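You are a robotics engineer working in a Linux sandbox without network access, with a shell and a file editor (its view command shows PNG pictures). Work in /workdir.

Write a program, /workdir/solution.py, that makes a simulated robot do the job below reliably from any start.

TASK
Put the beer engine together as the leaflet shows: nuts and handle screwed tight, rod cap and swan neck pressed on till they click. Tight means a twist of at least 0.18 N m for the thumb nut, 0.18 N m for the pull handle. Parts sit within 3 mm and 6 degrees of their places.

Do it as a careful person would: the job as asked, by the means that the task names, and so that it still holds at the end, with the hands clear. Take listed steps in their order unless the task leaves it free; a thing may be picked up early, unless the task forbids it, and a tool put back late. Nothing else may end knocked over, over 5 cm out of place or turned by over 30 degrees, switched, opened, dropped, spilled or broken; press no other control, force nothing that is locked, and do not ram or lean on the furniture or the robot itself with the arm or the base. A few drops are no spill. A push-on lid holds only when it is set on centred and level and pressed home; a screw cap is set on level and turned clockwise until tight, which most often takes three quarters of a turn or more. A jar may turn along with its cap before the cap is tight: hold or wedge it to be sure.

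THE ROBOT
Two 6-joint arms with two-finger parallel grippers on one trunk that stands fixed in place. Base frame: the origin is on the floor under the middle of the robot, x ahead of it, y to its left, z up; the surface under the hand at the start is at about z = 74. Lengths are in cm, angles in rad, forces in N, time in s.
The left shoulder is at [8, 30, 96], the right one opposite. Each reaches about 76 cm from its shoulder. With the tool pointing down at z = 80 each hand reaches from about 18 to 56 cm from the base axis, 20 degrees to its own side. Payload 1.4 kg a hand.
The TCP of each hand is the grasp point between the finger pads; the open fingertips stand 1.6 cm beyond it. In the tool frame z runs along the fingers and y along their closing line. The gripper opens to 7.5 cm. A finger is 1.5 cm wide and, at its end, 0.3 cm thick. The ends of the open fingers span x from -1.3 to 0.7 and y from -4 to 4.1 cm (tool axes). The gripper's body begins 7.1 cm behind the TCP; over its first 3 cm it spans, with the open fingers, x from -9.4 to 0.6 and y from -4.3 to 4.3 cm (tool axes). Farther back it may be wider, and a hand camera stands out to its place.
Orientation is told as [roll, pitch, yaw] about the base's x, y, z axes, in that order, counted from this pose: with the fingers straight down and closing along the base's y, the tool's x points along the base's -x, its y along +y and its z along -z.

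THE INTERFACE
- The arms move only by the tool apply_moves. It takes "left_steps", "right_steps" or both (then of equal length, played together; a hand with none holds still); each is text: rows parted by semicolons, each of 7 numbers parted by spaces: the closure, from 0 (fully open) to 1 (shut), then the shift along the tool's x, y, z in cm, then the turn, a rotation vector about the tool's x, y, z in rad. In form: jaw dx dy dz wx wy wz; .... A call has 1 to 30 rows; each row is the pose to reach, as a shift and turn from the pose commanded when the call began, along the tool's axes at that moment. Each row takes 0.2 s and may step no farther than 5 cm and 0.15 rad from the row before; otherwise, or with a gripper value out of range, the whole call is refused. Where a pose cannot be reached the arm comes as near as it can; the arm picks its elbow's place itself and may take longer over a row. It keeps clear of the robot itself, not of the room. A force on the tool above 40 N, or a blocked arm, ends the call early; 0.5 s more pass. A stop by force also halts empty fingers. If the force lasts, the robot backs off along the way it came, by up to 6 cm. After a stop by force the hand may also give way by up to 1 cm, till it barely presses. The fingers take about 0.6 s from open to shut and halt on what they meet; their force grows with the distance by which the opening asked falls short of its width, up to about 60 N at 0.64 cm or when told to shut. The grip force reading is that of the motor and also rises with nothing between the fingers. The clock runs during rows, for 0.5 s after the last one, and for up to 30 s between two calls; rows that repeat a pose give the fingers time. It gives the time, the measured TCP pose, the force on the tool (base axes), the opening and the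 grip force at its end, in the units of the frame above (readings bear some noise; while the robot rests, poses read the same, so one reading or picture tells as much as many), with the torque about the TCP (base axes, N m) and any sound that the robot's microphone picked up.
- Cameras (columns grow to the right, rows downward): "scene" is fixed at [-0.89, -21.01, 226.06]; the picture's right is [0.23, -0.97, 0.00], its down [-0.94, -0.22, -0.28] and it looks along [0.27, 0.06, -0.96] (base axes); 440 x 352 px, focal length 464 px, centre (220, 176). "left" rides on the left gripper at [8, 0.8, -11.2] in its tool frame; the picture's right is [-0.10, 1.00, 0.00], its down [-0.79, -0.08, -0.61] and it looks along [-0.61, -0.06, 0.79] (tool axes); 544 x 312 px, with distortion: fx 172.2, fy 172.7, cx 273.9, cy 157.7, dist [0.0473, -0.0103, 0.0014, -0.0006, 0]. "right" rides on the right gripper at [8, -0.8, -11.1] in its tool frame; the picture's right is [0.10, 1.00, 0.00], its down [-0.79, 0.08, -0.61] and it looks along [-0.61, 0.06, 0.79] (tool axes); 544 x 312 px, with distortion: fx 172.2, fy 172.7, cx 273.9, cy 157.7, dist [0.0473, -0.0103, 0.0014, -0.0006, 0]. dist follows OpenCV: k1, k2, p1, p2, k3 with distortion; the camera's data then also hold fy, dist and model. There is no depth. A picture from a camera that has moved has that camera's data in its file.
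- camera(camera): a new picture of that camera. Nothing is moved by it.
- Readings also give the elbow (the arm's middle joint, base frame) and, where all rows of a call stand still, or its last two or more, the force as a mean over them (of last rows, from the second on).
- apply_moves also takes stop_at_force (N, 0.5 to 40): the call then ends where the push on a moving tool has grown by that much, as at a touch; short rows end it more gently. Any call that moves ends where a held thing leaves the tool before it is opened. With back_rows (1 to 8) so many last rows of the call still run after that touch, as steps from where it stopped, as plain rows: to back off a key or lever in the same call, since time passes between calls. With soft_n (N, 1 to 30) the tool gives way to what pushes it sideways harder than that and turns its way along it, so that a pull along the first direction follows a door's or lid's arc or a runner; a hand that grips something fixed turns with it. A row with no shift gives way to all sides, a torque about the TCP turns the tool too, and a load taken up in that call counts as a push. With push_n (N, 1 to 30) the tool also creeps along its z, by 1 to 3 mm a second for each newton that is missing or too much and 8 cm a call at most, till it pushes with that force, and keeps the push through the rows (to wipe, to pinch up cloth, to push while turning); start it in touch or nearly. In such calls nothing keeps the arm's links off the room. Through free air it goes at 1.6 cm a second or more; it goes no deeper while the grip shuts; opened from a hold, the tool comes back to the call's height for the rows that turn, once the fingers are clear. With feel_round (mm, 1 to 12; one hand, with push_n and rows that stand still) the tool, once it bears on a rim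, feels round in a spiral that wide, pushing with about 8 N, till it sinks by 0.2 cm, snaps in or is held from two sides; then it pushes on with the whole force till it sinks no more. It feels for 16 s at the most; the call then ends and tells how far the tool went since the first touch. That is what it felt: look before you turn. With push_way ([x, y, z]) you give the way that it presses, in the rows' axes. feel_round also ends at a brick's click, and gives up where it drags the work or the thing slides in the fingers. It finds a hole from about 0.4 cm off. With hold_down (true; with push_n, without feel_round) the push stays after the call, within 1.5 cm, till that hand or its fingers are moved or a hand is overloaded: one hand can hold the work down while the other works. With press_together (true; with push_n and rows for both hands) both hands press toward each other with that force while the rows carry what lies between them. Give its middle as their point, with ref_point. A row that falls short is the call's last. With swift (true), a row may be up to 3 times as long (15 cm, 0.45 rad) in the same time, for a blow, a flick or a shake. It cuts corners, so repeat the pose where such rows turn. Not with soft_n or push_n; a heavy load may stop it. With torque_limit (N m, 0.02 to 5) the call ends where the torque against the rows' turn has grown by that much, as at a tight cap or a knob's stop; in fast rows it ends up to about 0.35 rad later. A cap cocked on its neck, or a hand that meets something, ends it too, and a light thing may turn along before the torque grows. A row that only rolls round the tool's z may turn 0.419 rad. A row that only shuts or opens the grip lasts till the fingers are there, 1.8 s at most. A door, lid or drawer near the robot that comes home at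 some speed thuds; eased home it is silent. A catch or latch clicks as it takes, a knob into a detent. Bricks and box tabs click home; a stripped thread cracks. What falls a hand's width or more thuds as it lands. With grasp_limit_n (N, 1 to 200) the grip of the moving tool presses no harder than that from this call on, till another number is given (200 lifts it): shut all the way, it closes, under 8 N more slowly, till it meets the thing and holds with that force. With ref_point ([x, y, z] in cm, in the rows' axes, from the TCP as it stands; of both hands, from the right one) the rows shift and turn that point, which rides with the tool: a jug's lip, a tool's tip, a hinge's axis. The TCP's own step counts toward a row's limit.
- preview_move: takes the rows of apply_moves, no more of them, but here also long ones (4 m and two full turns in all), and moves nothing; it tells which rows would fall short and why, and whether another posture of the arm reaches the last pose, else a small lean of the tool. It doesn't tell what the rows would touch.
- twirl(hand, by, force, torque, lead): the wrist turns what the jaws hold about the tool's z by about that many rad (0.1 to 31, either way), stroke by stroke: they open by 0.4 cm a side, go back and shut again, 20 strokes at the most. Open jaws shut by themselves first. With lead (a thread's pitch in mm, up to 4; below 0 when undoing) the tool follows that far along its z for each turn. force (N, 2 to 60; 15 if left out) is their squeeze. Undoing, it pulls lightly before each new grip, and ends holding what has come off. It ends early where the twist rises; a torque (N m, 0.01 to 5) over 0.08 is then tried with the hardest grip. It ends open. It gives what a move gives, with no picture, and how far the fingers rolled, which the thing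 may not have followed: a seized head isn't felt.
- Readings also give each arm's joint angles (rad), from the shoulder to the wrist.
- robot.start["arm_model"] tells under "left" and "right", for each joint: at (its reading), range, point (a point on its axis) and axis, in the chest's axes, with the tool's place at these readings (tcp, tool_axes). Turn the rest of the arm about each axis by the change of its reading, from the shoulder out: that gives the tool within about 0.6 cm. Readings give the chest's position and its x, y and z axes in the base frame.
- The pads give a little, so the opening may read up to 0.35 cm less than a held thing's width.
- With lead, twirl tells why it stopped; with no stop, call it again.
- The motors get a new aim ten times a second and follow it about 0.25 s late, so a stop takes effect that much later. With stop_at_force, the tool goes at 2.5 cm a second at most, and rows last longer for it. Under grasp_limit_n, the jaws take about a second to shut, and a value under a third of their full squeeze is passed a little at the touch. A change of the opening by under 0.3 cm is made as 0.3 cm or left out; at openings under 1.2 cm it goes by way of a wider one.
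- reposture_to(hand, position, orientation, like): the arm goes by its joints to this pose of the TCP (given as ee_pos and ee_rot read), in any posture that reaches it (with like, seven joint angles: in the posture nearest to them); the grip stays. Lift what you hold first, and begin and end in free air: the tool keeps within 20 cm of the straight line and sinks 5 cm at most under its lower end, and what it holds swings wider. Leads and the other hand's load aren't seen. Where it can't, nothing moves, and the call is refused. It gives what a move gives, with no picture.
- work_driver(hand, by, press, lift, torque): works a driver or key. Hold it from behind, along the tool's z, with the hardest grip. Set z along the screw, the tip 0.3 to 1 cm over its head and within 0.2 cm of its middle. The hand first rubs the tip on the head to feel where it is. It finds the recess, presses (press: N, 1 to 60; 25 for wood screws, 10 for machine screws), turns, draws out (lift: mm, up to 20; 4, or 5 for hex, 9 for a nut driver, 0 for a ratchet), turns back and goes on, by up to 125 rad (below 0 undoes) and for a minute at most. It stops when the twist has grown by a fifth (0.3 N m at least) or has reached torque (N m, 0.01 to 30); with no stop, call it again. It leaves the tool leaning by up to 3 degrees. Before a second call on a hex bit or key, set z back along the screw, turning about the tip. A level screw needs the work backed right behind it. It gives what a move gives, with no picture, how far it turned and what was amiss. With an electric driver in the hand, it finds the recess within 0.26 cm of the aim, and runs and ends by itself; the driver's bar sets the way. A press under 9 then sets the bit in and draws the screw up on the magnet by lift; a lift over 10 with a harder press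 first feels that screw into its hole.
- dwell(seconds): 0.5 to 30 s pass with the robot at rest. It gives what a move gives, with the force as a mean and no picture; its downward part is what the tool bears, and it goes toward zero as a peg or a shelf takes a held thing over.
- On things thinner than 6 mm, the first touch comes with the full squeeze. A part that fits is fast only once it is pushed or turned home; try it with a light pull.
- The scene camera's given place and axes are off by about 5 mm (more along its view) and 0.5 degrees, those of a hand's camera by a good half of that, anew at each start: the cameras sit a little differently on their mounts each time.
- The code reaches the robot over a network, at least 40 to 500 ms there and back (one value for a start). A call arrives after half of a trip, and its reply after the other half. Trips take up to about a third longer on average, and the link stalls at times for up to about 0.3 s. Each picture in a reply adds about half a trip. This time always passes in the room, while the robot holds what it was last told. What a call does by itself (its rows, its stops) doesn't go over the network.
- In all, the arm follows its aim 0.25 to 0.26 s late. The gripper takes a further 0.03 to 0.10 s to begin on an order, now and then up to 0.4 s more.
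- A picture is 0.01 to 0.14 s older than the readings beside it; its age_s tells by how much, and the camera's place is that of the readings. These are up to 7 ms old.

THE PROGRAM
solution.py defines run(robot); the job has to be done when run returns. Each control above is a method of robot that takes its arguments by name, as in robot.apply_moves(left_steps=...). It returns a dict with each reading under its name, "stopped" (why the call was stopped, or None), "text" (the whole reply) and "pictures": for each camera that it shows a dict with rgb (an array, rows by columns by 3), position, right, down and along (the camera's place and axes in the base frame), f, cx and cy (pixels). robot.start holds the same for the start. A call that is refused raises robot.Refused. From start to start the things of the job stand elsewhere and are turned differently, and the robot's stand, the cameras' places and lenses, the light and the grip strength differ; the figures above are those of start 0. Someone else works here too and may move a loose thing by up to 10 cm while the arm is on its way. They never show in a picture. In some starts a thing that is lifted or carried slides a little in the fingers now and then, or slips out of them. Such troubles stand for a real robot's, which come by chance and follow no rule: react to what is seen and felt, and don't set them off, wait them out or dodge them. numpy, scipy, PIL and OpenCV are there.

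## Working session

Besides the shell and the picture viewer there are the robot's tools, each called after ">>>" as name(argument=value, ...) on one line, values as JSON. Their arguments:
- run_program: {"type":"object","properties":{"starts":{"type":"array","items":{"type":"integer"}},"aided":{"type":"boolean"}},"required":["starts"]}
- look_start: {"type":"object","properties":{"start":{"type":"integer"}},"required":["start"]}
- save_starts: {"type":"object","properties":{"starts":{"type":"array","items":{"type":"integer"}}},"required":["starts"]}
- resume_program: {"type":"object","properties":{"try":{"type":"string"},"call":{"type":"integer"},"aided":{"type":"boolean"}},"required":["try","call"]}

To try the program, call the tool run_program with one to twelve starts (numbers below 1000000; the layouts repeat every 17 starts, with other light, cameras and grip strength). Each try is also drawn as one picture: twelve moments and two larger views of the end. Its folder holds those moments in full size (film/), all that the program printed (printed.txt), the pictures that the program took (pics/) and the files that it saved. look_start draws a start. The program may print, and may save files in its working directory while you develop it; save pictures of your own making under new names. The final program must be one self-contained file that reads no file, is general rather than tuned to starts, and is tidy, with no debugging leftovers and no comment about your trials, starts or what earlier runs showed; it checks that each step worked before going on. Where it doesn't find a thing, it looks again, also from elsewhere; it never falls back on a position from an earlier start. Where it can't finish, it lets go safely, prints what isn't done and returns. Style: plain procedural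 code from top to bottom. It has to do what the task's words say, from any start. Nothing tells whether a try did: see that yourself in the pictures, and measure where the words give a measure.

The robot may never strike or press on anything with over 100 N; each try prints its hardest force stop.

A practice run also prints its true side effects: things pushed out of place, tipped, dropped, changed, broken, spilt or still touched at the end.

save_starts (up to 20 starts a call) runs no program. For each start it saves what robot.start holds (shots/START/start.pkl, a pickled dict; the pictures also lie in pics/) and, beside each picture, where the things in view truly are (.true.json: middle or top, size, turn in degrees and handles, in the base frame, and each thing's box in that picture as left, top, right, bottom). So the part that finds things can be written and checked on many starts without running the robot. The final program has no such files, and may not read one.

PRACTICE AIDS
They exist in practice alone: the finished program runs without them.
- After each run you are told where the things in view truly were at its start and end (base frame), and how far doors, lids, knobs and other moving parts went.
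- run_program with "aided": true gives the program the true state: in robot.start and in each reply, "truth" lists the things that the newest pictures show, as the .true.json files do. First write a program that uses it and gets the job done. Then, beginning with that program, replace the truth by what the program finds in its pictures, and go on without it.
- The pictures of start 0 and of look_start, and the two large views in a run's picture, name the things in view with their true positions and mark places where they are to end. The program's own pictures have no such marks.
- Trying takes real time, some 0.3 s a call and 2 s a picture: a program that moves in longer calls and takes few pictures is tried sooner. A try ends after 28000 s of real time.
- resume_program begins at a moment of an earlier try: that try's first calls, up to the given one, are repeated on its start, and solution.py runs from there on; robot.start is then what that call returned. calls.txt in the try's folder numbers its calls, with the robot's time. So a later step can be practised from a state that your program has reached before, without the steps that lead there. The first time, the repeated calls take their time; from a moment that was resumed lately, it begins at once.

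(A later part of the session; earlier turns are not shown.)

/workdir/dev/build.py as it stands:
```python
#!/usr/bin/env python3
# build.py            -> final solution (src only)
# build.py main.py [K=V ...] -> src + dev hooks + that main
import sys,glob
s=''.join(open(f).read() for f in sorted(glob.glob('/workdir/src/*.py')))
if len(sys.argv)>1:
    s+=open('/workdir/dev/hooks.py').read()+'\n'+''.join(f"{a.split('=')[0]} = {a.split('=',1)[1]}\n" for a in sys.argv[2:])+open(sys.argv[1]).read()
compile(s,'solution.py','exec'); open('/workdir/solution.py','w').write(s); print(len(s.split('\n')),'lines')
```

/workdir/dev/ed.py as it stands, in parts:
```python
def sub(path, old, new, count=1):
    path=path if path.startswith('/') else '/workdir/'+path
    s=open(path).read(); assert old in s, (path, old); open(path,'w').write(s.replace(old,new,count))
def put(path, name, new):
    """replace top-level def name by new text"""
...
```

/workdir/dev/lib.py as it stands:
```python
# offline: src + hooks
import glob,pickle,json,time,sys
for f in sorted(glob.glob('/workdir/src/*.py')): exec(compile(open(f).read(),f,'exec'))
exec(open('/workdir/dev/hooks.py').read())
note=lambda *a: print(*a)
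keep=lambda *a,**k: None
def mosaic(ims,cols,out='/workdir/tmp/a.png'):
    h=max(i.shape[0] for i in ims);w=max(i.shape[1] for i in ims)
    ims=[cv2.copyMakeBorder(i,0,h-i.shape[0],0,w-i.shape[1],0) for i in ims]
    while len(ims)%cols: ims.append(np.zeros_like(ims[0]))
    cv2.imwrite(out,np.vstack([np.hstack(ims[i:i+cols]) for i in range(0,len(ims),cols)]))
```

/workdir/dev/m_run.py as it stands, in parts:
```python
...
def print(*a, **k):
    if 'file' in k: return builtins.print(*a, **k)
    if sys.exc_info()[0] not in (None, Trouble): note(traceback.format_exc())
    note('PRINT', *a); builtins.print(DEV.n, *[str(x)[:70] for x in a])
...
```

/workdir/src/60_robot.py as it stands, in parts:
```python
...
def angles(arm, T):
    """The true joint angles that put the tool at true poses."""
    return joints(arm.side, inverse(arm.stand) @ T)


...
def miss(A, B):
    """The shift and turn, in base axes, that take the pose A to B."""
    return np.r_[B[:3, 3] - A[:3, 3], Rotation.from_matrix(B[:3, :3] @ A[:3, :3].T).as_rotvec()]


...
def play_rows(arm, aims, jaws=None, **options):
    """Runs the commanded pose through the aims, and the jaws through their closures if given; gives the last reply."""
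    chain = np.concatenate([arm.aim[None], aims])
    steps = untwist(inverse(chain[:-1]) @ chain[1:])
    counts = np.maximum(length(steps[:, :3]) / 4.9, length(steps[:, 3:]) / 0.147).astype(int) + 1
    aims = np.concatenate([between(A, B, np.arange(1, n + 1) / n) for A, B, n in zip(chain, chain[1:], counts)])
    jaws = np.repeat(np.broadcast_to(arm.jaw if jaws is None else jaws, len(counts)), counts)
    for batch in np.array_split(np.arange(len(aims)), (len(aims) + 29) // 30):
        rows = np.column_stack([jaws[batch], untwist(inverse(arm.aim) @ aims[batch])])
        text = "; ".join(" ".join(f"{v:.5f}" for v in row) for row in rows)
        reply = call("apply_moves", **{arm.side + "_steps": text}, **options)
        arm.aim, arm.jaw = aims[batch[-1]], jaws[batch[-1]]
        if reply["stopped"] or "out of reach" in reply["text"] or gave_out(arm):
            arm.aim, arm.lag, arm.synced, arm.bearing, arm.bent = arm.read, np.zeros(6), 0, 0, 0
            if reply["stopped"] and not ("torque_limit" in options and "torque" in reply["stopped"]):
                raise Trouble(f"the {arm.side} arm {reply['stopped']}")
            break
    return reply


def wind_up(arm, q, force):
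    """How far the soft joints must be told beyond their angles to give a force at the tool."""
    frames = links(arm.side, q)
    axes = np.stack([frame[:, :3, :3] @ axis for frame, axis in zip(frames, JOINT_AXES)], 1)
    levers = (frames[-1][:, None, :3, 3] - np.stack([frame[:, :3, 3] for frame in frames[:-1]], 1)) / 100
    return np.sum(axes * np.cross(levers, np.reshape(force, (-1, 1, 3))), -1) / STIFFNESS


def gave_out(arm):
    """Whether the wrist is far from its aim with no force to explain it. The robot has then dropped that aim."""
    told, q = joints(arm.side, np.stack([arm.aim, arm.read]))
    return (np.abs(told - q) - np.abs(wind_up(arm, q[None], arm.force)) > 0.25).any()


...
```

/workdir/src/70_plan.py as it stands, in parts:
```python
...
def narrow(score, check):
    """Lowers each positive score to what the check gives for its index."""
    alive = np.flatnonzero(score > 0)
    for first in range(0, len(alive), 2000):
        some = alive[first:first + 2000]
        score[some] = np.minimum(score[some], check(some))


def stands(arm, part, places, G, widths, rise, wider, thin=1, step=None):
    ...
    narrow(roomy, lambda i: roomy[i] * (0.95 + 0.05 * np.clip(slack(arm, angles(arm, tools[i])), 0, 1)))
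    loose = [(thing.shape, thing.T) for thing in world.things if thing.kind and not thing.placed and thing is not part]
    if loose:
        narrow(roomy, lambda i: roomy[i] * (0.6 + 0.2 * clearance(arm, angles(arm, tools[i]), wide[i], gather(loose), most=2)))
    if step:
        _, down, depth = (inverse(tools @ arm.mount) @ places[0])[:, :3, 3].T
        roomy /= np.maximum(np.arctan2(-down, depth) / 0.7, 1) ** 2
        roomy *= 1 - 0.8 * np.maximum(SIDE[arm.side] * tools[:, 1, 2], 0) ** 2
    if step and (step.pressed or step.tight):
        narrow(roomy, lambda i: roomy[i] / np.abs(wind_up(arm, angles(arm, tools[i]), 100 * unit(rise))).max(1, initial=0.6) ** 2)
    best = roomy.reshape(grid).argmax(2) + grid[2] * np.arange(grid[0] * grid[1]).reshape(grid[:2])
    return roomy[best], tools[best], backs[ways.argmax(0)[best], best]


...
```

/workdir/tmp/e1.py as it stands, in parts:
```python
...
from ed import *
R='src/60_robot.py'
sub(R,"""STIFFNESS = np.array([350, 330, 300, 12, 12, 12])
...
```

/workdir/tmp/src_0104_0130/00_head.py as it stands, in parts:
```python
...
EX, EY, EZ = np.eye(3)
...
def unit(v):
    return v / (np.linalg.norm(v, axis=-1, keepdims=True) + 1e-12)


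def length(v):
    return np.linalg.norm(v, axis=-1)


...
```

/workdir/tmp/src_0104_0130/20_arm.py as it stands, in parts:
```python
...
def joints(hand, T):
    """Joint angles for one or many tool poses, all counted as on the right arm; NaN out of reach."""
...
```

```bash
cd /workdir && cat > tmp/desync.py <<'E'
exec(open("dev/lib.py").read())
import glob
n=0
for f in sorted(glob.glob('runs/04[1-9]_*/moves.txt')):
    M=np.array([[float(x) for x in l.split()[:28]] for l in open(f)])
    M=M[~np.isnan(M[:,10:22]).any(1)]
    for s in (0,1):
        m=M[M[:,1]==s]
        if not len(m): continue
        arm=SimpleNamespace(side=['left','right'][s]); n+=len(m)
        aim,read,F=m[:,10:16],m[:,16:22],m[:,22:25]
        r=(np.abs(aim-read)-np.abs(wind_up(arm,read,F))).max(1)
        i=np.flatnonzero(r>0.16)
        if len(i): print(f.split('/')[1],len(i),m[i[:5],0].astype(int),r[i[:5]].round(2))
print(n)
E
OMP_NUM_THREADS=1 python3 tmp/desync.py; (OMP_NUM_THREADS=1 python3 dev/feas.py 0,1,2,3,4,5,6,7 3,7,10 > tmp/f1.txt & OMP_NUM_THREADS=1 python3 dev/feas.py 8,9,10,11,12,13,14,15,16 3,7,10 > tmp/f2.txt; wait); cat tmp/f1.txt tmp/f2.txt
```

```text
047_start32 8 [807 808 813 814 819] [0.2  0.2  0.27 0.27 0.28]
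049_start33 120 [285 286 287 290 293] [0.39 0.43 0.32 0.46 0.5 ]
11060
0 3:r1.04t45a50w0.96 7:l0.31t55a-20w2.4 10:r0.84t67a46w1.64 3s
1 3:l1.07t45a-45w0.96 7:l0.63t20a-85w2.4 10:r0.26t57a40w1.64 6s
2 3:l1.06t40a-10w0.96 7:l0.67t20a-15w2.4 10:r0.27t54a37w1.64 6s
3 3:l1.05t65a-70w0.96 7:l0.60t55a-65w2.4 10:r0.75t64a44w1.64 3s
4 3:l1.05t50a-65w0.96 7:l0.62t40a-20w2.4 10:r0.83t68a35w1.64 3s
5 3:l0.84t80a-85w0.96 7:r0.56t50a-10w2.4 10:r0.29t67a46w1.64 4s
6 3:l1.04t40a-30w0.96 7:l0.61t40a-30w2.4 10:r0.26t61a42w1.64 5s
7 3:l1.06t50a-70w0.96 7:l0.62t40a-25w2.4 10:r0.27t67a46w1.64 6s
rss 319
8 3:l1.05t40a-30w0.96 7:l0.62t40a-30w2.4 10:r0.19t64a44w1.64 5s
9 3:r0.75t60a-15w0.96 7:r0.48t50a-5w2.4 10:r0.83t71a36w1.64 3s
10 3:l1.05t40a-35w0.96 7:l0.04t50a-80w2.4>l0.60t70a-80w2.4 10:r0.83t68a35w1.64 5s
11 3:r1.05t45a50w0.96 7:r0.63t35a20w2.4 10:r0.85t67a46w1.64 3s
12 3:l1.06t45a-60w0.96 7:l0.62t35a-30w2.4 10:r0.28t64a44w1.64 7s
13 3:l1.06t45a-55w0.96 7:l0.63t35a-25w2.4 10:r0.26t64a44w1.64 6s
14 3:l1.06t65a-70w0.96 7:l0.62t40a-30w2.4 10:r0.83t68a35w1.64 3s
15 3:r1.03t45a-10w0.96 7:l0.23t35a-45w2.4>r0.62t40a25w2.4 10:r0.84t71a47w1.64 4s
16 3:r1.05t45a45w0.96 7:r0.62t40a10w2.4 10:r0.84t71a47w1.64 2s
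rss 323
```

```bash
cd /workdir && python3 dev/lg.py 47:32 800 822 all | cut -c1-150; awk '$1>=806 && $1<=820' runs/047_start32/moves.txt | awk '{printf "%s |",$1; for(i=11;i<=22;i++) printf " %.2f",$i; print ""}' | head -8; cat src/20_arm.py | head -12; sed -n '/^def ease/,/^def pace/p' src/70_plan.py
```

```text
== 047_start32
800  . r 5 {'torque_limit': .3} at [.04 3.61 13.6] F [-7 -2 -1] w 2.49 
801  . r 18 {'torque_limit': .24} at [-1.15 3.85 13.84] F [1 4 3] w 2.49 
802  . r 1 at [-1.26 3.84 13.83] F [-1 -2 0] w 3.18 right hand out of reach, approached as far as the arm can: row 1 (row 1: the arm can't take that p
803  . r 7 at [.9 3.21 13.13] F [2 1 1] w 3.18 
804  . r 1 at [.78 3.19 13.28] F [-10 -2 -1] w 3.18 
805  . r 1 {'grasp_limit_n': 200} at [.53 3.17 13.34] F [-2 1 -1] w 2.46 
806  . r 5 {'torque_limit': .3} at [.42 3.12 13.34] F [-3 0 0] w 2.46 
807  . r 18 {'torque_limit': .24} at [-1.29 3.33 13.63] F [-2 5 2] w 2.43 
808  . r 1 at [-.99 3.45 13.56] F [-6 1 0] w 3.27 
809  . r 7 at [.71 3.45 13.33] F [4 2 1] w 3.24 
810  . r 1 at [.56 3.4 13.5] F [-4 -1 -1] w 3.24 
811  . r 1 {'grasp_limit_n': 200} at [.34 3.3 13.54] F [-4 0 -1] w 2.43 
812  . r 5 {'torque_limit': .3} at [.26 3.24 13.5] F [2 0 2] w 2.43 
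813  . r 18 {'torque_limit': .24} at [-1.41 3.51 13.81] F [-3 4 1] w 2.43 
814  . r 1 at [-1.12 3.59 13.82] F [-4 1 0] w 3.24 
815  . r 7 at [.54 3.42 13.58] F [7 3 1] w 3.24 
816  . r 1 at [.45 3.51 13.67] F [-6 0 0] w 3.24 
817  . r 1 {'grasp_limit_n': 200} at [.24 3.43 13.66] F [-2 2 0] w 2.49 
818  . r 5 {'torque_limit': .3} at [.22 3.35 13.59] F [2 1 4] w 2.49 
819  . r 18 {'torque_limit': .24} at [-1.48 3.61 13.89] F [-11 2 2] w 2.46 
820  . r 1 at [-1.28 3.84 13.72] F [2 3 0] w 3.18 
821  . r 7 at [.45 3.55 13.43] F [-5 0 -2] w 3.15 
822  . r 1 at [.42 3.56 13.56] F [-7 -2 -1] w 3.15 
806 | 0.29 0.97 0.90 0.50 0.02 -0.06 0.27 0.93 0.99 0.46 0.07 -0.07
807 | 0.37 1.19 0.46 0.85 -0.40 0.51 0.37 1.09 0.66 0.72 -0.34 0.49
808 | 0.37 1.19 0.46 0.85 -0.40 0.51 0.36 1.09 0.66 0.73 -0.34 0.50
809 | 0.27 0.97 0.89 0.51 0.10 -0.15 0.25 0.93 0.99 0.45 0.12 -0.15
810 | 0.27 0.98 0.87 0.52 0.10 -0.15 0.26 0.94 0.97 0.47 0.12 -0.15
811 | 0.27 0.98 0.87 0.52 0.10 -0.15 0.26 0.94 0.97 0.47 0.12 -0.14
812 | 0.29 0.97 0.88 0.51 0.02 -0.05 0.27 0.93 0.98 0.46 0.05 -0.06
813 | 0.37 1.23 0.37 0.90 -0.40 0.52 0.37 1.10 0.63 0.74 -0.34 0.50


# ---------------------------------------------------------------- the arms' kinematics

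SIDE = {"left": 1, "right": -1}
UPPER, FORE, WRIST, HAND, CRANK, ELBOW = 26.4, 25.226, 7.4, 16.62, 4.4, 0.24
DOWN = np.diag([-1.0, 1, -1])
JOINT_AXES = (EZ, EY, EY, EY, -EX, EZ)


def joints(hand, T):
    """Joint angles for one or many tool poses, all counted as on the right arm; NaN out of reach."""
def ease(arm, T, width, body, wanted=0.6):
    """From 0 to 1, how well the tool can stand at each of the poses."""
    q = angles(arm, T)
    free = slack(arm, q)
    good, out = np.flatnonzero(free > 0.02), np.zeros(len(T))
    if len(good):
        gap = clearance(arm, q[good], np.broadcast_to(width, len(T))[good], body, most=wanted)
        out[good] = np.sqrt(np.minimum(free[good] / 0.25, 1) * np.clip((gap - 0.08) / (wanted - 0.08), 0, 1))
    return out


def pace(A, B):
```

```bash
cd /workdir && cat > tmp/e.py <<'E'
exec(open('dev/ed.py').read())
put('src/60_robot.py','gave_out','''
def gave_out(arm):
    """Whether the hand is turned far from its aim with no force to explain it. The robot has then dropped that aim."""
    return length(miss(arm.aim, arm.read)[3:]) > 0.3 + length(wind_up(arm, joints(arm.side, arm.read[None]), arm.force)[0])
''')
sub('src/70_plan.py','''roomy[i] / np.abs(wind_up(arm, angles(arm, tools[i]), 100 * unit(rise))).max(1, initial=0.6) ** 2)''',
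'''roomy[i] / np.maximum(length(wind_up(arm, angles(arm, tools[i]), 100 * unit(rise))), 0.6) ** 2)''')
E
OMP_NUM_THREADS=1 python3 dev/feas.py all 9,12 > tmp/f0.txt; python3 tmp/e.py;  (OMP_NUM_THREADS=1 python3 dev/feas.py 0,1,2,3,4,5,6,7 3,7,9,10,12 > tmp/f1.txt & OMP_NUM_THREADS=1 python3 dev/feas.py 8,9,10,11,12,13,14,15,16 3,7,9,10,12 > tmp/f2.txt; wait); cat tmp/f0.txt tmp/f1.txt tmp/f2.txt | sed 's/w[0-9.]*//g'
```

```text
0 9:r0.85t30a20 12:r0.47t55a30 2s
1 9:l0.88t25a-15 12:l0.86t60a30 1s
2 9:l0.86t20a-85 12:l0.82t55a30 1s
3 9:l0.75t50a-55 12:l0.89t60a30 1s
4 9:l0.84t50a-65 12:l0.89t60a30 1s
5 9:r0.66t50a60 12:l0.73t80a30 1s
6 9:l0.85t40a-30 12:l0.90t60a30 1s
7 9:r0.86t50a70 12:l0.88t65a30 2s
8 9:l0.84t40a-30 12:l0.89t60a30 1s
9 9:r0.58t50a-0 12:l0.76t80a30 1s
10 9:l0.84t50a-65 12:l0.89t60a30 1s
11 9:r0.86t40a25 12:l0.47t70a15 1s
12 9:l0.85t40a-40 12:l0.90t60a30 1s
13 9:l0.86t40a-30 12:l0.90t60a30 1s
14 9:l0.80t50a-55 12:l0.88t60a30 1s
15 9:r0.85t50a55 12:r0.44t60a30 1s
16 9:r0.85t40a10 12:r0.47t55a30 1s
rss 146
0 3:r1.04t45a55 7:l0.29t55a-20 9:r0.85t30a20 10:r0.72t78a28 12:r0.46t55a30 4s
1 3:l1.07t40a-30 7:l0.63t20a-85 9:l0.88t25a-15 10:l0.20t63a14 12:l0.66t55a30 8s
2 3:l1.06t40a-30 7:l0.67t20a-15 9:l0.86t20a-85 10:r0.19t80a28 12:l0.64t55a30 8s
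3 3:l0.83t40a-10 7:l0.55t40a-20 9:l0.64t40a-20 10:r0.49t86a50 12:l0.66t60a30 4s
4 3:l1.01t40a-40 7:l0.62t40a-10 9:l0.83t40a-40 10:r0.75t64a-16 12:l0.73t60a30 4s
5 3:l0.66t80a-85 7:r0.49t45a5 9:r0.58t50a-0 10:r0.19t67a-20 12:l0.56t80a30 6s
6 3:l1.04t40a-40 7:l0.61t40a-40 9:l0.84t40a-40 10:r0.20t63a-14 12:l0.72t55a30 6s
7 3:r1.04t45a65 7:l0.62t40a-15 9:r0.85t40a45 10:r0.19t66a-18 12:l0.70t60a30 8s
rss 340
8 3:l1.04t40a-10 7:l0.62t40a-40 9:l0.84t40a-40 10:r0.12t82a50 12:l0.70t55a30 7s
9 3:r0.64t55a-5 7:r0.44t45a35 9:r0.53t50a45 10:r0.74t67a-20 12:l0.56t80a30 4s
10 3:l1.05t40a-45 7:l0.04t50a-80>l0.49t55a-80 9:l0.83t40a-45 10:r0.76t64a-16 12:l0.74t55a30 6s
11 3:r1.05t45a55 7:r0.63t35a20 9:r0.86t40a35 10:r0.71t78a28 12:r0.43t60a30 4s
12 3:l1.06t40a-45 7:l0.62t35a-30 9:l0.85t40a-45 10:r0.19t64a-16 12:l0.77t60a30 8s
13 3:l1.06t45a-60 7:l0.63t35a-25 9:l0.86t40a-40 10:r0.20t63a-14 12:l0.74t55a30 8s
14 3:l0.92t40a-5 7:l0.62t40a-5 9:l0.73t40a-20 10:r0.77t63a-14 12:l0.64t60a30 4s
15 3:r0.98t40a5 7:l0.23t35a-45>r0.62t40a35 9:r0.82t40a5 10:r0.74t80a28 12:r0.43t60a30 6s
16 3:r1.01t40a30 7:r0.62t40a-0 9:r0.84t40a30 10:r0.74t80a28 12:r0.46t55a30 4s
rss 323
```

```bash
cd /workdir && python3 - <<'E'
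exec(open('dev/ed.py').read())
sub('src/70_plan.py','''    if step and (step.pressed or step.tight):
        narrow(roomy, lambda i: roomy[i] / np.maximum(length(wind_up(arm, angles(arm, tools[i]), 100 * unit(rise))), 0.6) ** 2)
''','''    if step and (step.pressed or step.tight) and rise[2] > 1:
        narrow(roomy, lambda i: roomy[i] / np.maximum(100 * length(wind_up(arm, angles(arm, tools[i]), EZ)), 0.6) ** 2)
''')
E
python3 dev/build.py dev/m_run.py "RESUME='047_@/ck/*before_3.pkl'" LAST=3
```

```text
2673 lines
```

>>> resume_program(try="047_start33", call=171, aided=true)

```text
start 33: the program ran to its end; ended at 419 s after 62 calls; force stops 0; side effects: none; picture: runs/050_start33/film.png
truly, at the start (base frame, cm): inlet poppet middle [54.3, 43.8, 75.3], turned 41.0 degrees; sealing ring middle [60.3, -38.0, 77.0], turned -98.0 degrees; pump cylinder middle [37.7, 20.8, 77.7], turned 8.0 degrees; piston middle [49.4, -8.2, 80.0], turned -15.0 degrees; cylinder head middle [38.3, -24.5, 75.3], turned 70.0 degrees; gland bush middle [32.9, 11.7, 75.1], turned -1.0 degrees; rocker arm middle [32.9, -53.8, 76.6], turned 99.0 degrees; pivot pin middle [58.0, -45.7, 76.8], turned -98.0 degrees; drip catcher middle [37.8, -5.2, 75.0], turned 114.0 degrees; pump clip middle [41.7, -54.5, 78.2], turned 73.0 degrees; thumb nut middle [52.9, -27.4, 74.8], turned 152.0 degrees; thumb nut middle [33.1, -42.6, 74.8], turned -104.0 degrees; rod cap middle [48.3, -17.6, 74.9], turned -97.0 degrees; swan neck middle [55.3, 15.8, 82.6], turned -96.0 degrees; pull handle middle [60.2, -52.1, 85.5], turned -98.0 degrees; parts block middle [51.7, 19.3, 75.0], turned -96.0 degrees
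truly, at the end (base frame, cm): sealing ring middle [62.1, -12.5, 76.5], turned -177.0 degrees; pump cylinder middle [62.0, -12.4, 80.5], turned -71.0 degrees; piston middle [61.9, -12.4, 83.8], turned -41.0 degrees; cylinder head middle [38.3, -24.5, 75.3], turned 70.0 degrees; gland bush middle [32.9, 11.7, 75.1], turned -1.0 degrees; rocker arm middle [32.9, -53.8, 76.6], turned 99.0 degrees; pivot pin middle [58.0, -45.7, 76.8], turned -98.0 degrees; drip catcher middle [37.8, -5.2, 75.0], turned 114.0 degrees; pump clip middle [41.7, -54.5, 78.2], turned 73.0 degrees; thumb nut middle [52.9, -27.4, 74.8], turned 152.0 degrees; thumb nut middle [33.1, -42.6, 74.8], turned -104.0 degrees; rod cap middle [48.3, -17.6, 74.9], turned -97.0 degrees; swan neck middle [55.3, 15.8, 82.6], turned -96.0 degrees; pull handle middle [60.2, -52.1, 85.5], turned -98.0 degrees; parts block middle [51.7, 19.3, 75.0], turned -96.0 degrees
231 done
```

```bash
cd /workdir && python3 dev/lg.py 50:33 0 300 all | cut -c1-170 | sed -n '1,3p;14,200p'
```

```text
== 050_start33
171 STEP 3 piston (92, 0)
171 PLAN piston right score 1.05 final True width .96 tilt 40 az -0 G [-.82 . 8.32]
182  . r 12 at [.26 -.72 19.54] F [-3 -1 -2] w .9 
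183  . l 14 at [-15.05 1.25 12.81] F [-2 3 2] w 7.5 
184 load .67 [200] e-t [.32 -.64 .09] tt 1 z [85.1, 97.2]
186 INHAND piston [.1 .01 -.14] [-.1 -.4 .1]
186 m [.08 -.24 11.21] z[-.4 -.2] yaw90.2 sc [.53 .66 .4 .49 .56 .43] e-t [.13 -.43 .11] tt 1 z [85.1, 97.2] | sup [-.02 .07 2.56] z[-. .] yaw0.0
187  . r 5 at [.06 -.55 18.54] F [-1 0 1] w .9 
189 m [.11 -. 10.24] z[-.2 1.] yaw90.3 sc [.53 .65 .38 .48 .71 .41] e-t [.28 -.38 .04] tt 1 z [84.1, 96.2] | sup [-.04 .07 2.53] z[. .] yaw0.0
190  . r 5 at [-.14 -.65 18.51] F [3 1 -1] w .9 
192 m [.1 -. 10.12] z[-.1 .8] yaw90.0 sc [.53 .64 .41 .48 .66 .48] e-t [.26 -.38 .02] tt 1 z [84.0, 96.1] | sup [-.03 .07 2.54] z[. .1] yaw0.0
193  . r 5 at [.01 -.77 18.71] F [1 0 -1] w .9 
195 m [-.04 -.03 10.41] z[-.2 .] yaw89.8 sc [.54 .64 .43 .48 .72 .43] e-t [.25 -.43 .11] tt 0 z [84.3, 96.4] | sup [-.03 .07 2.53] z[.1 .1] yaw-.0
196  . r 4 at [.04 -.69 18.08] F [3 2 2] w .9 
197  . r 5 at [. -.74 17.89] F [2 1 8] w .9 
198  . r 1 at [.04 -.75 17.92] F [1 1 9] w .9 
199  . r 2 at [-.07 -.71 17.97] F [-6 -3 8] w .9 
201 m [-.06 .02 9.69] z[-. -.4] yaw89.8 sc [.54 .66 .31 .48 .57 .38] e-t [.26 -.43 .09] tt 1 z [83.6, 95.7] | sup [-.02 .07 2.54] z[.1 .1] yaw0.0
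202  . r 4 at [.01 -.64 17.95] F [0 0 12] w .9 
203  . r 2 at [-. -.6 17.99] F [0 0 13] w .9 
204  . r 1 at [.01 -.64 17.87] F [2 1 14] w .9 
205  . r 2 at [-.01 -.63 17.59] F [0 1 13] w .9 
206  . r 1 at [.02 -.61 17.54] F [-3 -1 12] w .9 
208 m [-.05 .04 9.05] z[-.1 -.2] yaw89.8 sc [.53 .64 .29 .48 .54 .43] e-t [.3 -.43 .05] tt 1 z [82.9, 95.0] | sup [-.04 .07 2.53] z[.1 .2] yaw0.0
209  . r 4 at [-.1 -.61 17.35] F [-6 -2 12] w .9 
210  . r 1 at [-.03 -.57 17.35] F [0 1 14] w .9 
212 m [-.04 .05 8.99] z[-.2 -.5] yaw89.8 sc [.53 .63 .34 .48 .55 .41] e-t [.28 -.42 .09] tt 1 z [82.9, 95.0] | sup [-.04 .07 2.53] z[.1 .2] yaw0.0
213  . r 4 at [-.02 -.57 17.26] F [0 -1 14] w .9 
214  . r 2 at [-.01 -.63 17.22] F [0 0 15] w .9 
215  . r 1 at [-.02 -.61 16.85] F [3 2 15] w .9 
216  . r 5 at [.01 -.59 16.24] F [0 1 15] w .9 
217  . r 5 at [. -.58 15.5] F [-1 -1 14] w .9 
218  . r 5 at [-.02 -.61 14.68] F [2 1 15] w .9 
219  . r 6 at [.01 -.6 13.91] F [0 1 16] w .9 
220  . r 5 at [-.07 -.62 13.25] F [1 0 14] w .9 
221  . r 5 at [.02 -.58 12.58] F [0 1 15] w .9 
222  . r 5 at [.04 -.71 12.19] F [0 0 20] w .9 
223  . r 1 at [.04 -.78 12.08] F [0 -1 22] w .9 
224  . r 1 at [.08 -.76 12.08] F [-1 0 22] w .9 
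226 m [.04 .03 3.83] z[-. -.5] yaw89.5 sc [.52 .63 .34 .46 .54 .44] e-t [.26 -.42 .03] tt 1 z [77.8, 89.9] | sup [-.04 .05 2.55] z[.1 .2] yaw-.0
226 SEATED piston .05 [.04 .03 3.83] z[-. -.5] yaw89.5
227  . r 2 at [-.02 -.65 12.26] F [-8 -4 -2] w .9 
228  . r 1 at [-.14 -.52 12.33] F [3 2 0] w 1.79 
229  . r 4 at [-.35 -2.63 15.1] F [4 2 0] w 1.79 
231 CHECK piston [-.03 -.05 3.84] z[-.3 -.] yaw-.0 sc [.51 .61] e-t [.32 -.42 .04] tt 1 z [77.8, 89.9]
231 PRINT done
232  . l 16 at [-52.03 -36.22 32.06] F [1 1 2] w 7.5 
233  . r 14 at [25.69 -36.57 32.3] F [1 -1 0] w 1.79 
```

```bash
cd /workdir && python3 dev/build.py dev/m_run.py "RESUME='047_@/ck/*before_7.pkl'" LAST=12
```

```text
2673 lines
```

>>> resume_program(try="047_start26", call=726, aided=true)

```text
start 26: the program ran to its end; ended at 2392 s after 412 calls; force stops 0; side effects: none; picture: runs/051_start26/film.png
truly, at the start (base frame, cm): inlet poppet middle [41.8, 34.7, 75.3], turned 56.0 degrees; sealing ring middle [54.5, -23.8, 77.0], turned -109.0 degrees; pump cylinder middle [45.7, 47.1, 77.7], turned -100.0 degrees; piston middle [35.9, 24.6, 80.0], turned -174.0 degrees; cylinder head middle [34.4, -21.4, 75.3], turned 64.0 degrees; gland bush middle [52.2, 8.4, 75.1], turned -81.0 degrees; rocker arm middle [32.6, -36.9, 76.6], turned 105.0 degrees; pivot pin middle [50.8, -31.0, 76.8], turned -109.0 degrees; drip catcher middle [44.6, 11.4, 75.0], turned 104.0 degrees; pump clip middle [61.0, -53.8, 78.2], turned -145.0 degrees; thumb nut middle [75.2, -20.8, 74.8], turned -41.0 degrees; thumb nut middle [47.8, -10.6, 74.8], turned -122.0 degrees; rod cap middle [39.2, 1.9, 74.9], turned -37.0 degrees; swan neck middle [63.2, 30.1, 82.6], turned -85.0 degrees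; pull handle middle [51.9, -37.7, 85.5], turned -109.0 degrees; parts block middle [59.0, 32.8, 75.0], turned -85.0 degrees
truly, at the end (base frame, cm): sealing ring middle [62.0, -2.4, 76.4], turned -162.0 degrees; pump cylinder middle [62.0, -2.5, 80.4], turned 173.0 degrees; piston middle [62.0, -2.5, 83.8], turned 97.0 degrees; cylinder head middle [62.0, -1.1, 85.0], turned -90.0 degrees; gland bush middle [62.0, -2.5, 85.5], turned -71.0 degrees; rocker arm middle [62.1, -7.2, 90.2], turned -90.0 degrees; pivot pin middle [61.3, -11.0, 88.8], turned -90.0 degrees; drip catcher middle [61.9, 8.7, 77.2], turned 90.0 degrees; pump clip middle [61.0, -53.8, 78.2], turned -145.0 degrees; thumb nut middle [57.7, -2.5, 86.2], turned -64.0 degrees; thumb nut middle [66.3, -2.5, 86.2], turned -136.0 degrees; rod cap middle [62.0, -2.5, 89.6], turned -96.0 degrees; swan neck middle [61.9, 5.1, 93.0], turned -89.0 degrees; pull handle middle [51.9, -37.6, 85.5], turned -109.0 degrees; peg board middle [52.4, -29.9, 75.7], turned -109.0 degrees
829 rocker arm: the right arm stopped in row 6 (right hand): the held thin
1055 drip catcher: the drip catcher has turned in the hand
1136 done
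```

```bash
cd /workdir; python3 dev/lg.py 51:26 0 1300 | cut -c1-150 | awk '!/ m \[/ || ($1>728 && $1<800) || ($1>1000 && $1<1060)'
```

```text
== 051_start26
726 STEP 7 gland bush (92, 1)
726 PLAN gland bush right score .45 final True width 2.4 tilt 45 az 40 G [-.88 . 2.74]
737 load .46 [62] e-t [.36 .02 .1] tt 0 z [76.1, 78.4]
740 load .59 [58] e-t [.41 -.12 -.02] tt 0 z [91.6, 93.8]
742 INHAND gland bush [.07 -.01 -.03] [-. .1 .1]
742 m [-.12 -.15 17.6] z[-.3 -.1] yaw110.2 sc [.48 .59 .33 .4 .39 .37] e-t [.19 -.01 -.] tt 0 z [91.6, 93.8] 
745 m [.06 -.06 16.08] z[-.4 .1] yaw110.0 sc [.47 .46 .38 .41 .41 .41] e-t [.19 .01 .07] tt 1 z [90.0, 92.3] 
748 m [.1 .29 15.99] z[. -.1] yaw110.0 sc [.48 .47 .34 .41 .26 .4] e-t [.23 -.05 -.02] tt 1 z [90.0, 92.2] 
751 m [.1 .28 16.09] z[. -.2] yaw110.1 sc [.48 .48 .36 .41 .4 .4] e-t [.22 -.04 -.02] tt 1 z [90.0, 92.3] 
755 m [.11 .27 14.82] z[-.1 .2] yaw110.1 sc [.44 .5 .33 .41 .3 .39] e-t [.21 -.05 .02] tt 1 z [88.8, 91.0] 
759 m [.08 .34 13.79] z[-.2 .2] yaw110.1 sc [.43 .47 .49 .4 .31 .39] e-t [.29 -.02 -.01] tt 1 z [87.8, 90.0] 
762 m [.06 .19 13.71] z[-.1 -.] yaw109.8 sc [.43 .47 .5 .4 .29 .39] e-t [.23 . .01] tt 0 z [87.7, 89.9] 
766 m [-.05 .18 12.47] z[-.3 .1] yaw109.7 sc [.42 .42 .54 .4 .25 .4] e-t [.22 .01 -.03] tt 0 z [86.5, 88.7] 
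770 m [-.02 .16 11.77] z[-.1 .] yaw109.6 sc [.42 .41 .52 .4 .25 .4] e-t [.3 -.02 -.04] tt 0 z [85.8, 88.0] 
773 m [.02 .15 11.44] z[-.1 -.3] yaw109.8 sc [.46 .4 .55 .39 .34 .42] e-t [.29 -.06 -.06] tt 1 z [85.5, 87.7] 
776 m [.03 .09 11.73] z[-.1 -.2] yaw109.8 sc [.43 .41 .58 .39 .27 .42] e-t [.23 -.07 -.08] tt 1 z [85.8, 88.0] 
785 m [-. .09 10.66] z[-.2 -.3] yaw110.0 sc [.44 .37 .48 .4 .19 .42] e-t [.33 -.03 -.04] tt 0 z [84.7, 86.9] 
789 m [-.01 .09 10.6] z[-.3 -.3] yaw109.9 sc [.44 .39 .47 .41 .24 .43] e-t [.33 -.03 -.] tt 0 z [84.6, 86.8] 
796 m [-.02 .1 10.38] z[-.3 -.5] yaw109.9 sc [.46 .35 .49 .39 .39 .42] e-t [.33 -.02 -.02] tt 0 z [84.4, 86.6] 
796 SEATED gland bush .06 [-.02 .1 10.38] z[-.3 -.5] yaw109.9
801 CHECK gland bush [-.02 .02 10.39] z[-. .1] yaw-.0 sc [.31 .46] e-t [.26 -.03 -.01] tt 0 z [84.4, 86.6]
801 STEP 8 rocker arm (144, 8)
801 PLAN rocker arm right score .55 final False width 2.4 tilt 20 az 60 G [.49 -. 2.85]
812 load .40 [191] e-t [.24 -.25 .05] tt 0 z [76.3, 81.5]
818 PLAN rocker arm right score 1.05 final True width 4.3 tilt 45 az -0 G [-. -.64 2.75]
828 load .44 [236] e-t [.13 .35 .1] tt 1 z [76.0, 81.3]
829  . r 13 at [11.07 -16.65 17.19] F [-1 0 -2] w .0  the held thing left the tool  the held thing left the tool
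829 PRINT rocker arm: the right arm  the held thing left the tool
873 AGAIN rocker arm [49.3 -9.4 75.2] tilt 90 yaw -88 merit .27 sure True err [. -. .] tt 90 yaw -87.0 placed False
873 PLAN rocker arm right score .38 final True width 4.3 tilt 100 az -0 G [-. -1.12 2.1]
883 load .41 [226] e-t [.06 -.06 .1] tt 90 z [76.0, 78.4]
886 load .45 [158] e-t [-.03 .04 .06] tt 4 z [90.1, 95.8]
888 INHAND rocker arm [.07 -.04 .26] [.1 2.3 -.1]
907 SEATED rocker arm .06 [8.61 -.01 13.62] z[.5 .1] yaw0.2
908  . r 2 at [8.47 -1.45 15.55] F [-5 -3 2] w 4.31 right hand out of reach, approached as far as the arm can: row 2 (row 2: joint 4 at its end (1 is 
912 CHECK rocker arm [8.59 .13 13.71] z[-.9 .1] yaw0.9 sc [.34 .46] e-t [.21 -.1 .01] tt 0 z [87.6, 92.8]
912 STEP 9 rod cap (279, 36)
912 PLAN rod cap right score .55 final True width 1.84 tilt 50 az 5 G [-.95 . 2.06]
922 load .37 [29] e-t [.15 .17 -.02] tt 0 z [76.4, 78.2]
926 load .37 [29] e-t [.36 -.07 -.01] tt 1 z [91.5, 93.3]
928 INHAND rod cap [-.03 -.02 -.12] [.1 . -.]
961 SEATED rod cap .33 [.01 .07 14.95] z[-.2 .2] yaw94.9
963  . r 2 at [. -.79 16.81] F [2 0 15] w 1.76 heard: snap
970 CHECK rod cap [-.02 .02 14.65] z[-. .1] yaw0.0 sc [.16 .48] e-t [.26 -.03 -.1] tt 0 z [88.7, 90.5]
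970 STEP 10 pivot pin (279, 42)
970 PLAN pivot pin right score .39 final True width 1.64 tilt 79 az 49 G [.82 . 6.62]
980 load .19 [28] e-t [.1 -.39 .1] tt 90 z [78.1, 79.7]
983 load .27 [28] e-t [.32 -.23 -.04] tt 90 z [87.5, 89.7]
985 INHAND pivot pin [.12 .01 -.05] [-.1 1.2 -.]
1003 m [8.28 2.32 14.71] z[1.3 -57.3] yaw1.4 sc [.49 .29 .39 .31] e-t [.18 .02 -.06] tt 90 z [87.7, 89.9] 
1003 SEATED pivot pin .07 [8.28 2.32 14.71] z[1.3 -57.3] yaw1.4
1008 CHECK pivot pin [8.55 2.37 14.74] z[. -57.3] yaw0.0 sc [.35 .32] e-t [.23 -.08 -.06] tt 90 z [87.7, 89.8]
1008 STEP 11 drip catcher (279, 46)
1008 PLAN drip catcher left score .40 final True width 5.6 tilt 56 az -83 G [2.5 . 2.48]
1019 load .46 [98] e-t [.06 -.13 .02] tt 0 z [76.2, 78.3]
1022 load .48 [96] e-t [.18 .19 -.36] tt 15 z [78.3, 81.7]
1024 INHAND drip catcher [-.06 -.04 .59] [-.1 2.6 -.6]
1024 m [-11.12 -.4 4.57] z[3.8 -14.1] yaw0.7 sc [.36 .62 .5 .18] e-t [.29 -.09 -.48] tt 15 z [78.3, 81.7] 
1027 m [-11.21 -.59 3.8] z[1.1 -14.2] yaw0.3 sc [.36 .65 .51 .25] e-t [.3 -.15 -.46] tt 15 z [77.3, 81.0] 
1030 m [-11.41 -.17 3.57] z[. -14.6] yaw-.0 sc [.4 .63 .52 .26] e-t [.21 -.23 -.39] tt 15 z [76.9, 80.9] 
1038 m [-11.37 -.02 3.27] z[3.9 -16.2] yaw0.4 sc [.37 .39 .51 .33] e-t [.23 -.13 -.1] tt 17 z [76.2, 80.4] 
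1041 m [-11.48 .07 3.76] z[-.9 -15.] yaw-.4 sc [.38 .5 .51 .34] e-t [.14 -.15 .] tt 15 z [77.0, 80.4] 
1049 m [-11.6 .26 3.26] z[4.5 -16.] yaw1.2 sc [.38 .41 .51 .36] e-t [.21 -.21 -.1] tt 17 z [76.2, 80.4] 
1052 m [-11.45 -.21 3.68] z[-.1 -15.] yaw0.3 sc [.39 .54 .52 .32] e-t [.26 -.19 -.08] tt 15 z [77.0, 80.4] 
1055 m [-11.44 -.16 3.77] z[.1 -14.9] yaw-.2 sc [.38 .53 .51 .37] e-t [.21 -.2 -.09] tt 15 z [77.0, 80.5] 
1055 PRINT drip catcher: the drip catcher has turned in the hand
1057 load .54 [98] e-t [.26 -.18 -.02] tt 15 z [78.4, 81.8]
1060 load .56 [98] e-t [.11 -.19 -.02] tt 9 z [78.1, 81.1]
1062 INHAND drip catcher [-.58 -.01 -.02] [-.5 10.7 -.3]
1079 SEATED drip catcher .1 [-11.2 .02 2.66] z[-.3 -10.5] yaw-.5
1084 CHECK drip catcher [-11.29 -.06 2.13] z[-.5 .5] yaw0.5 sc [.41 .52] e-t [.28 .06 -.1] tt 0 z [76.2, 78.2]
1084 STEP 12 swan neck (279, 55)
1084 PLAN swan neck left score .54 final True width .88 tilt 80 az 30 G [.36 -.63 8.42]
1094 load .38 [181] e-t [.17 .14 .03] tt 2 z [77.9, 94.7]
1098 load .30 [187] e-t [.3 .36 -.13] tt 2 z [87.9, 104.7]
1100 INHAND swan neck [-.06 .17 -.08] [-3.2 -1.6 -1.5]
1126 SEATED swan neck .12 [-4.61 .22 10.88] z[-.3 -1.1] yaw0.3
1129  . l 2 at [-4.36 -.52 19.25] F [0 -1 21] w .9 heard: snap
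1136 CHECK swan neck [-4.64 .12 10.76] z[.3 -1.6] yaw-.7 sc [.4 .38] e-t [.25 .17 .02] tt 0 z [84.8, 101.3]
1136 PRINT done
```

```bash
cd /workdir
cp -r src tmp/src_052; python3 dev/build.py dev/m_run.py RESUME=None LAST=14; df -h . | tail -1
```

```text
2673 lines
/dev/vda        252G   11G   72G  13% /
```

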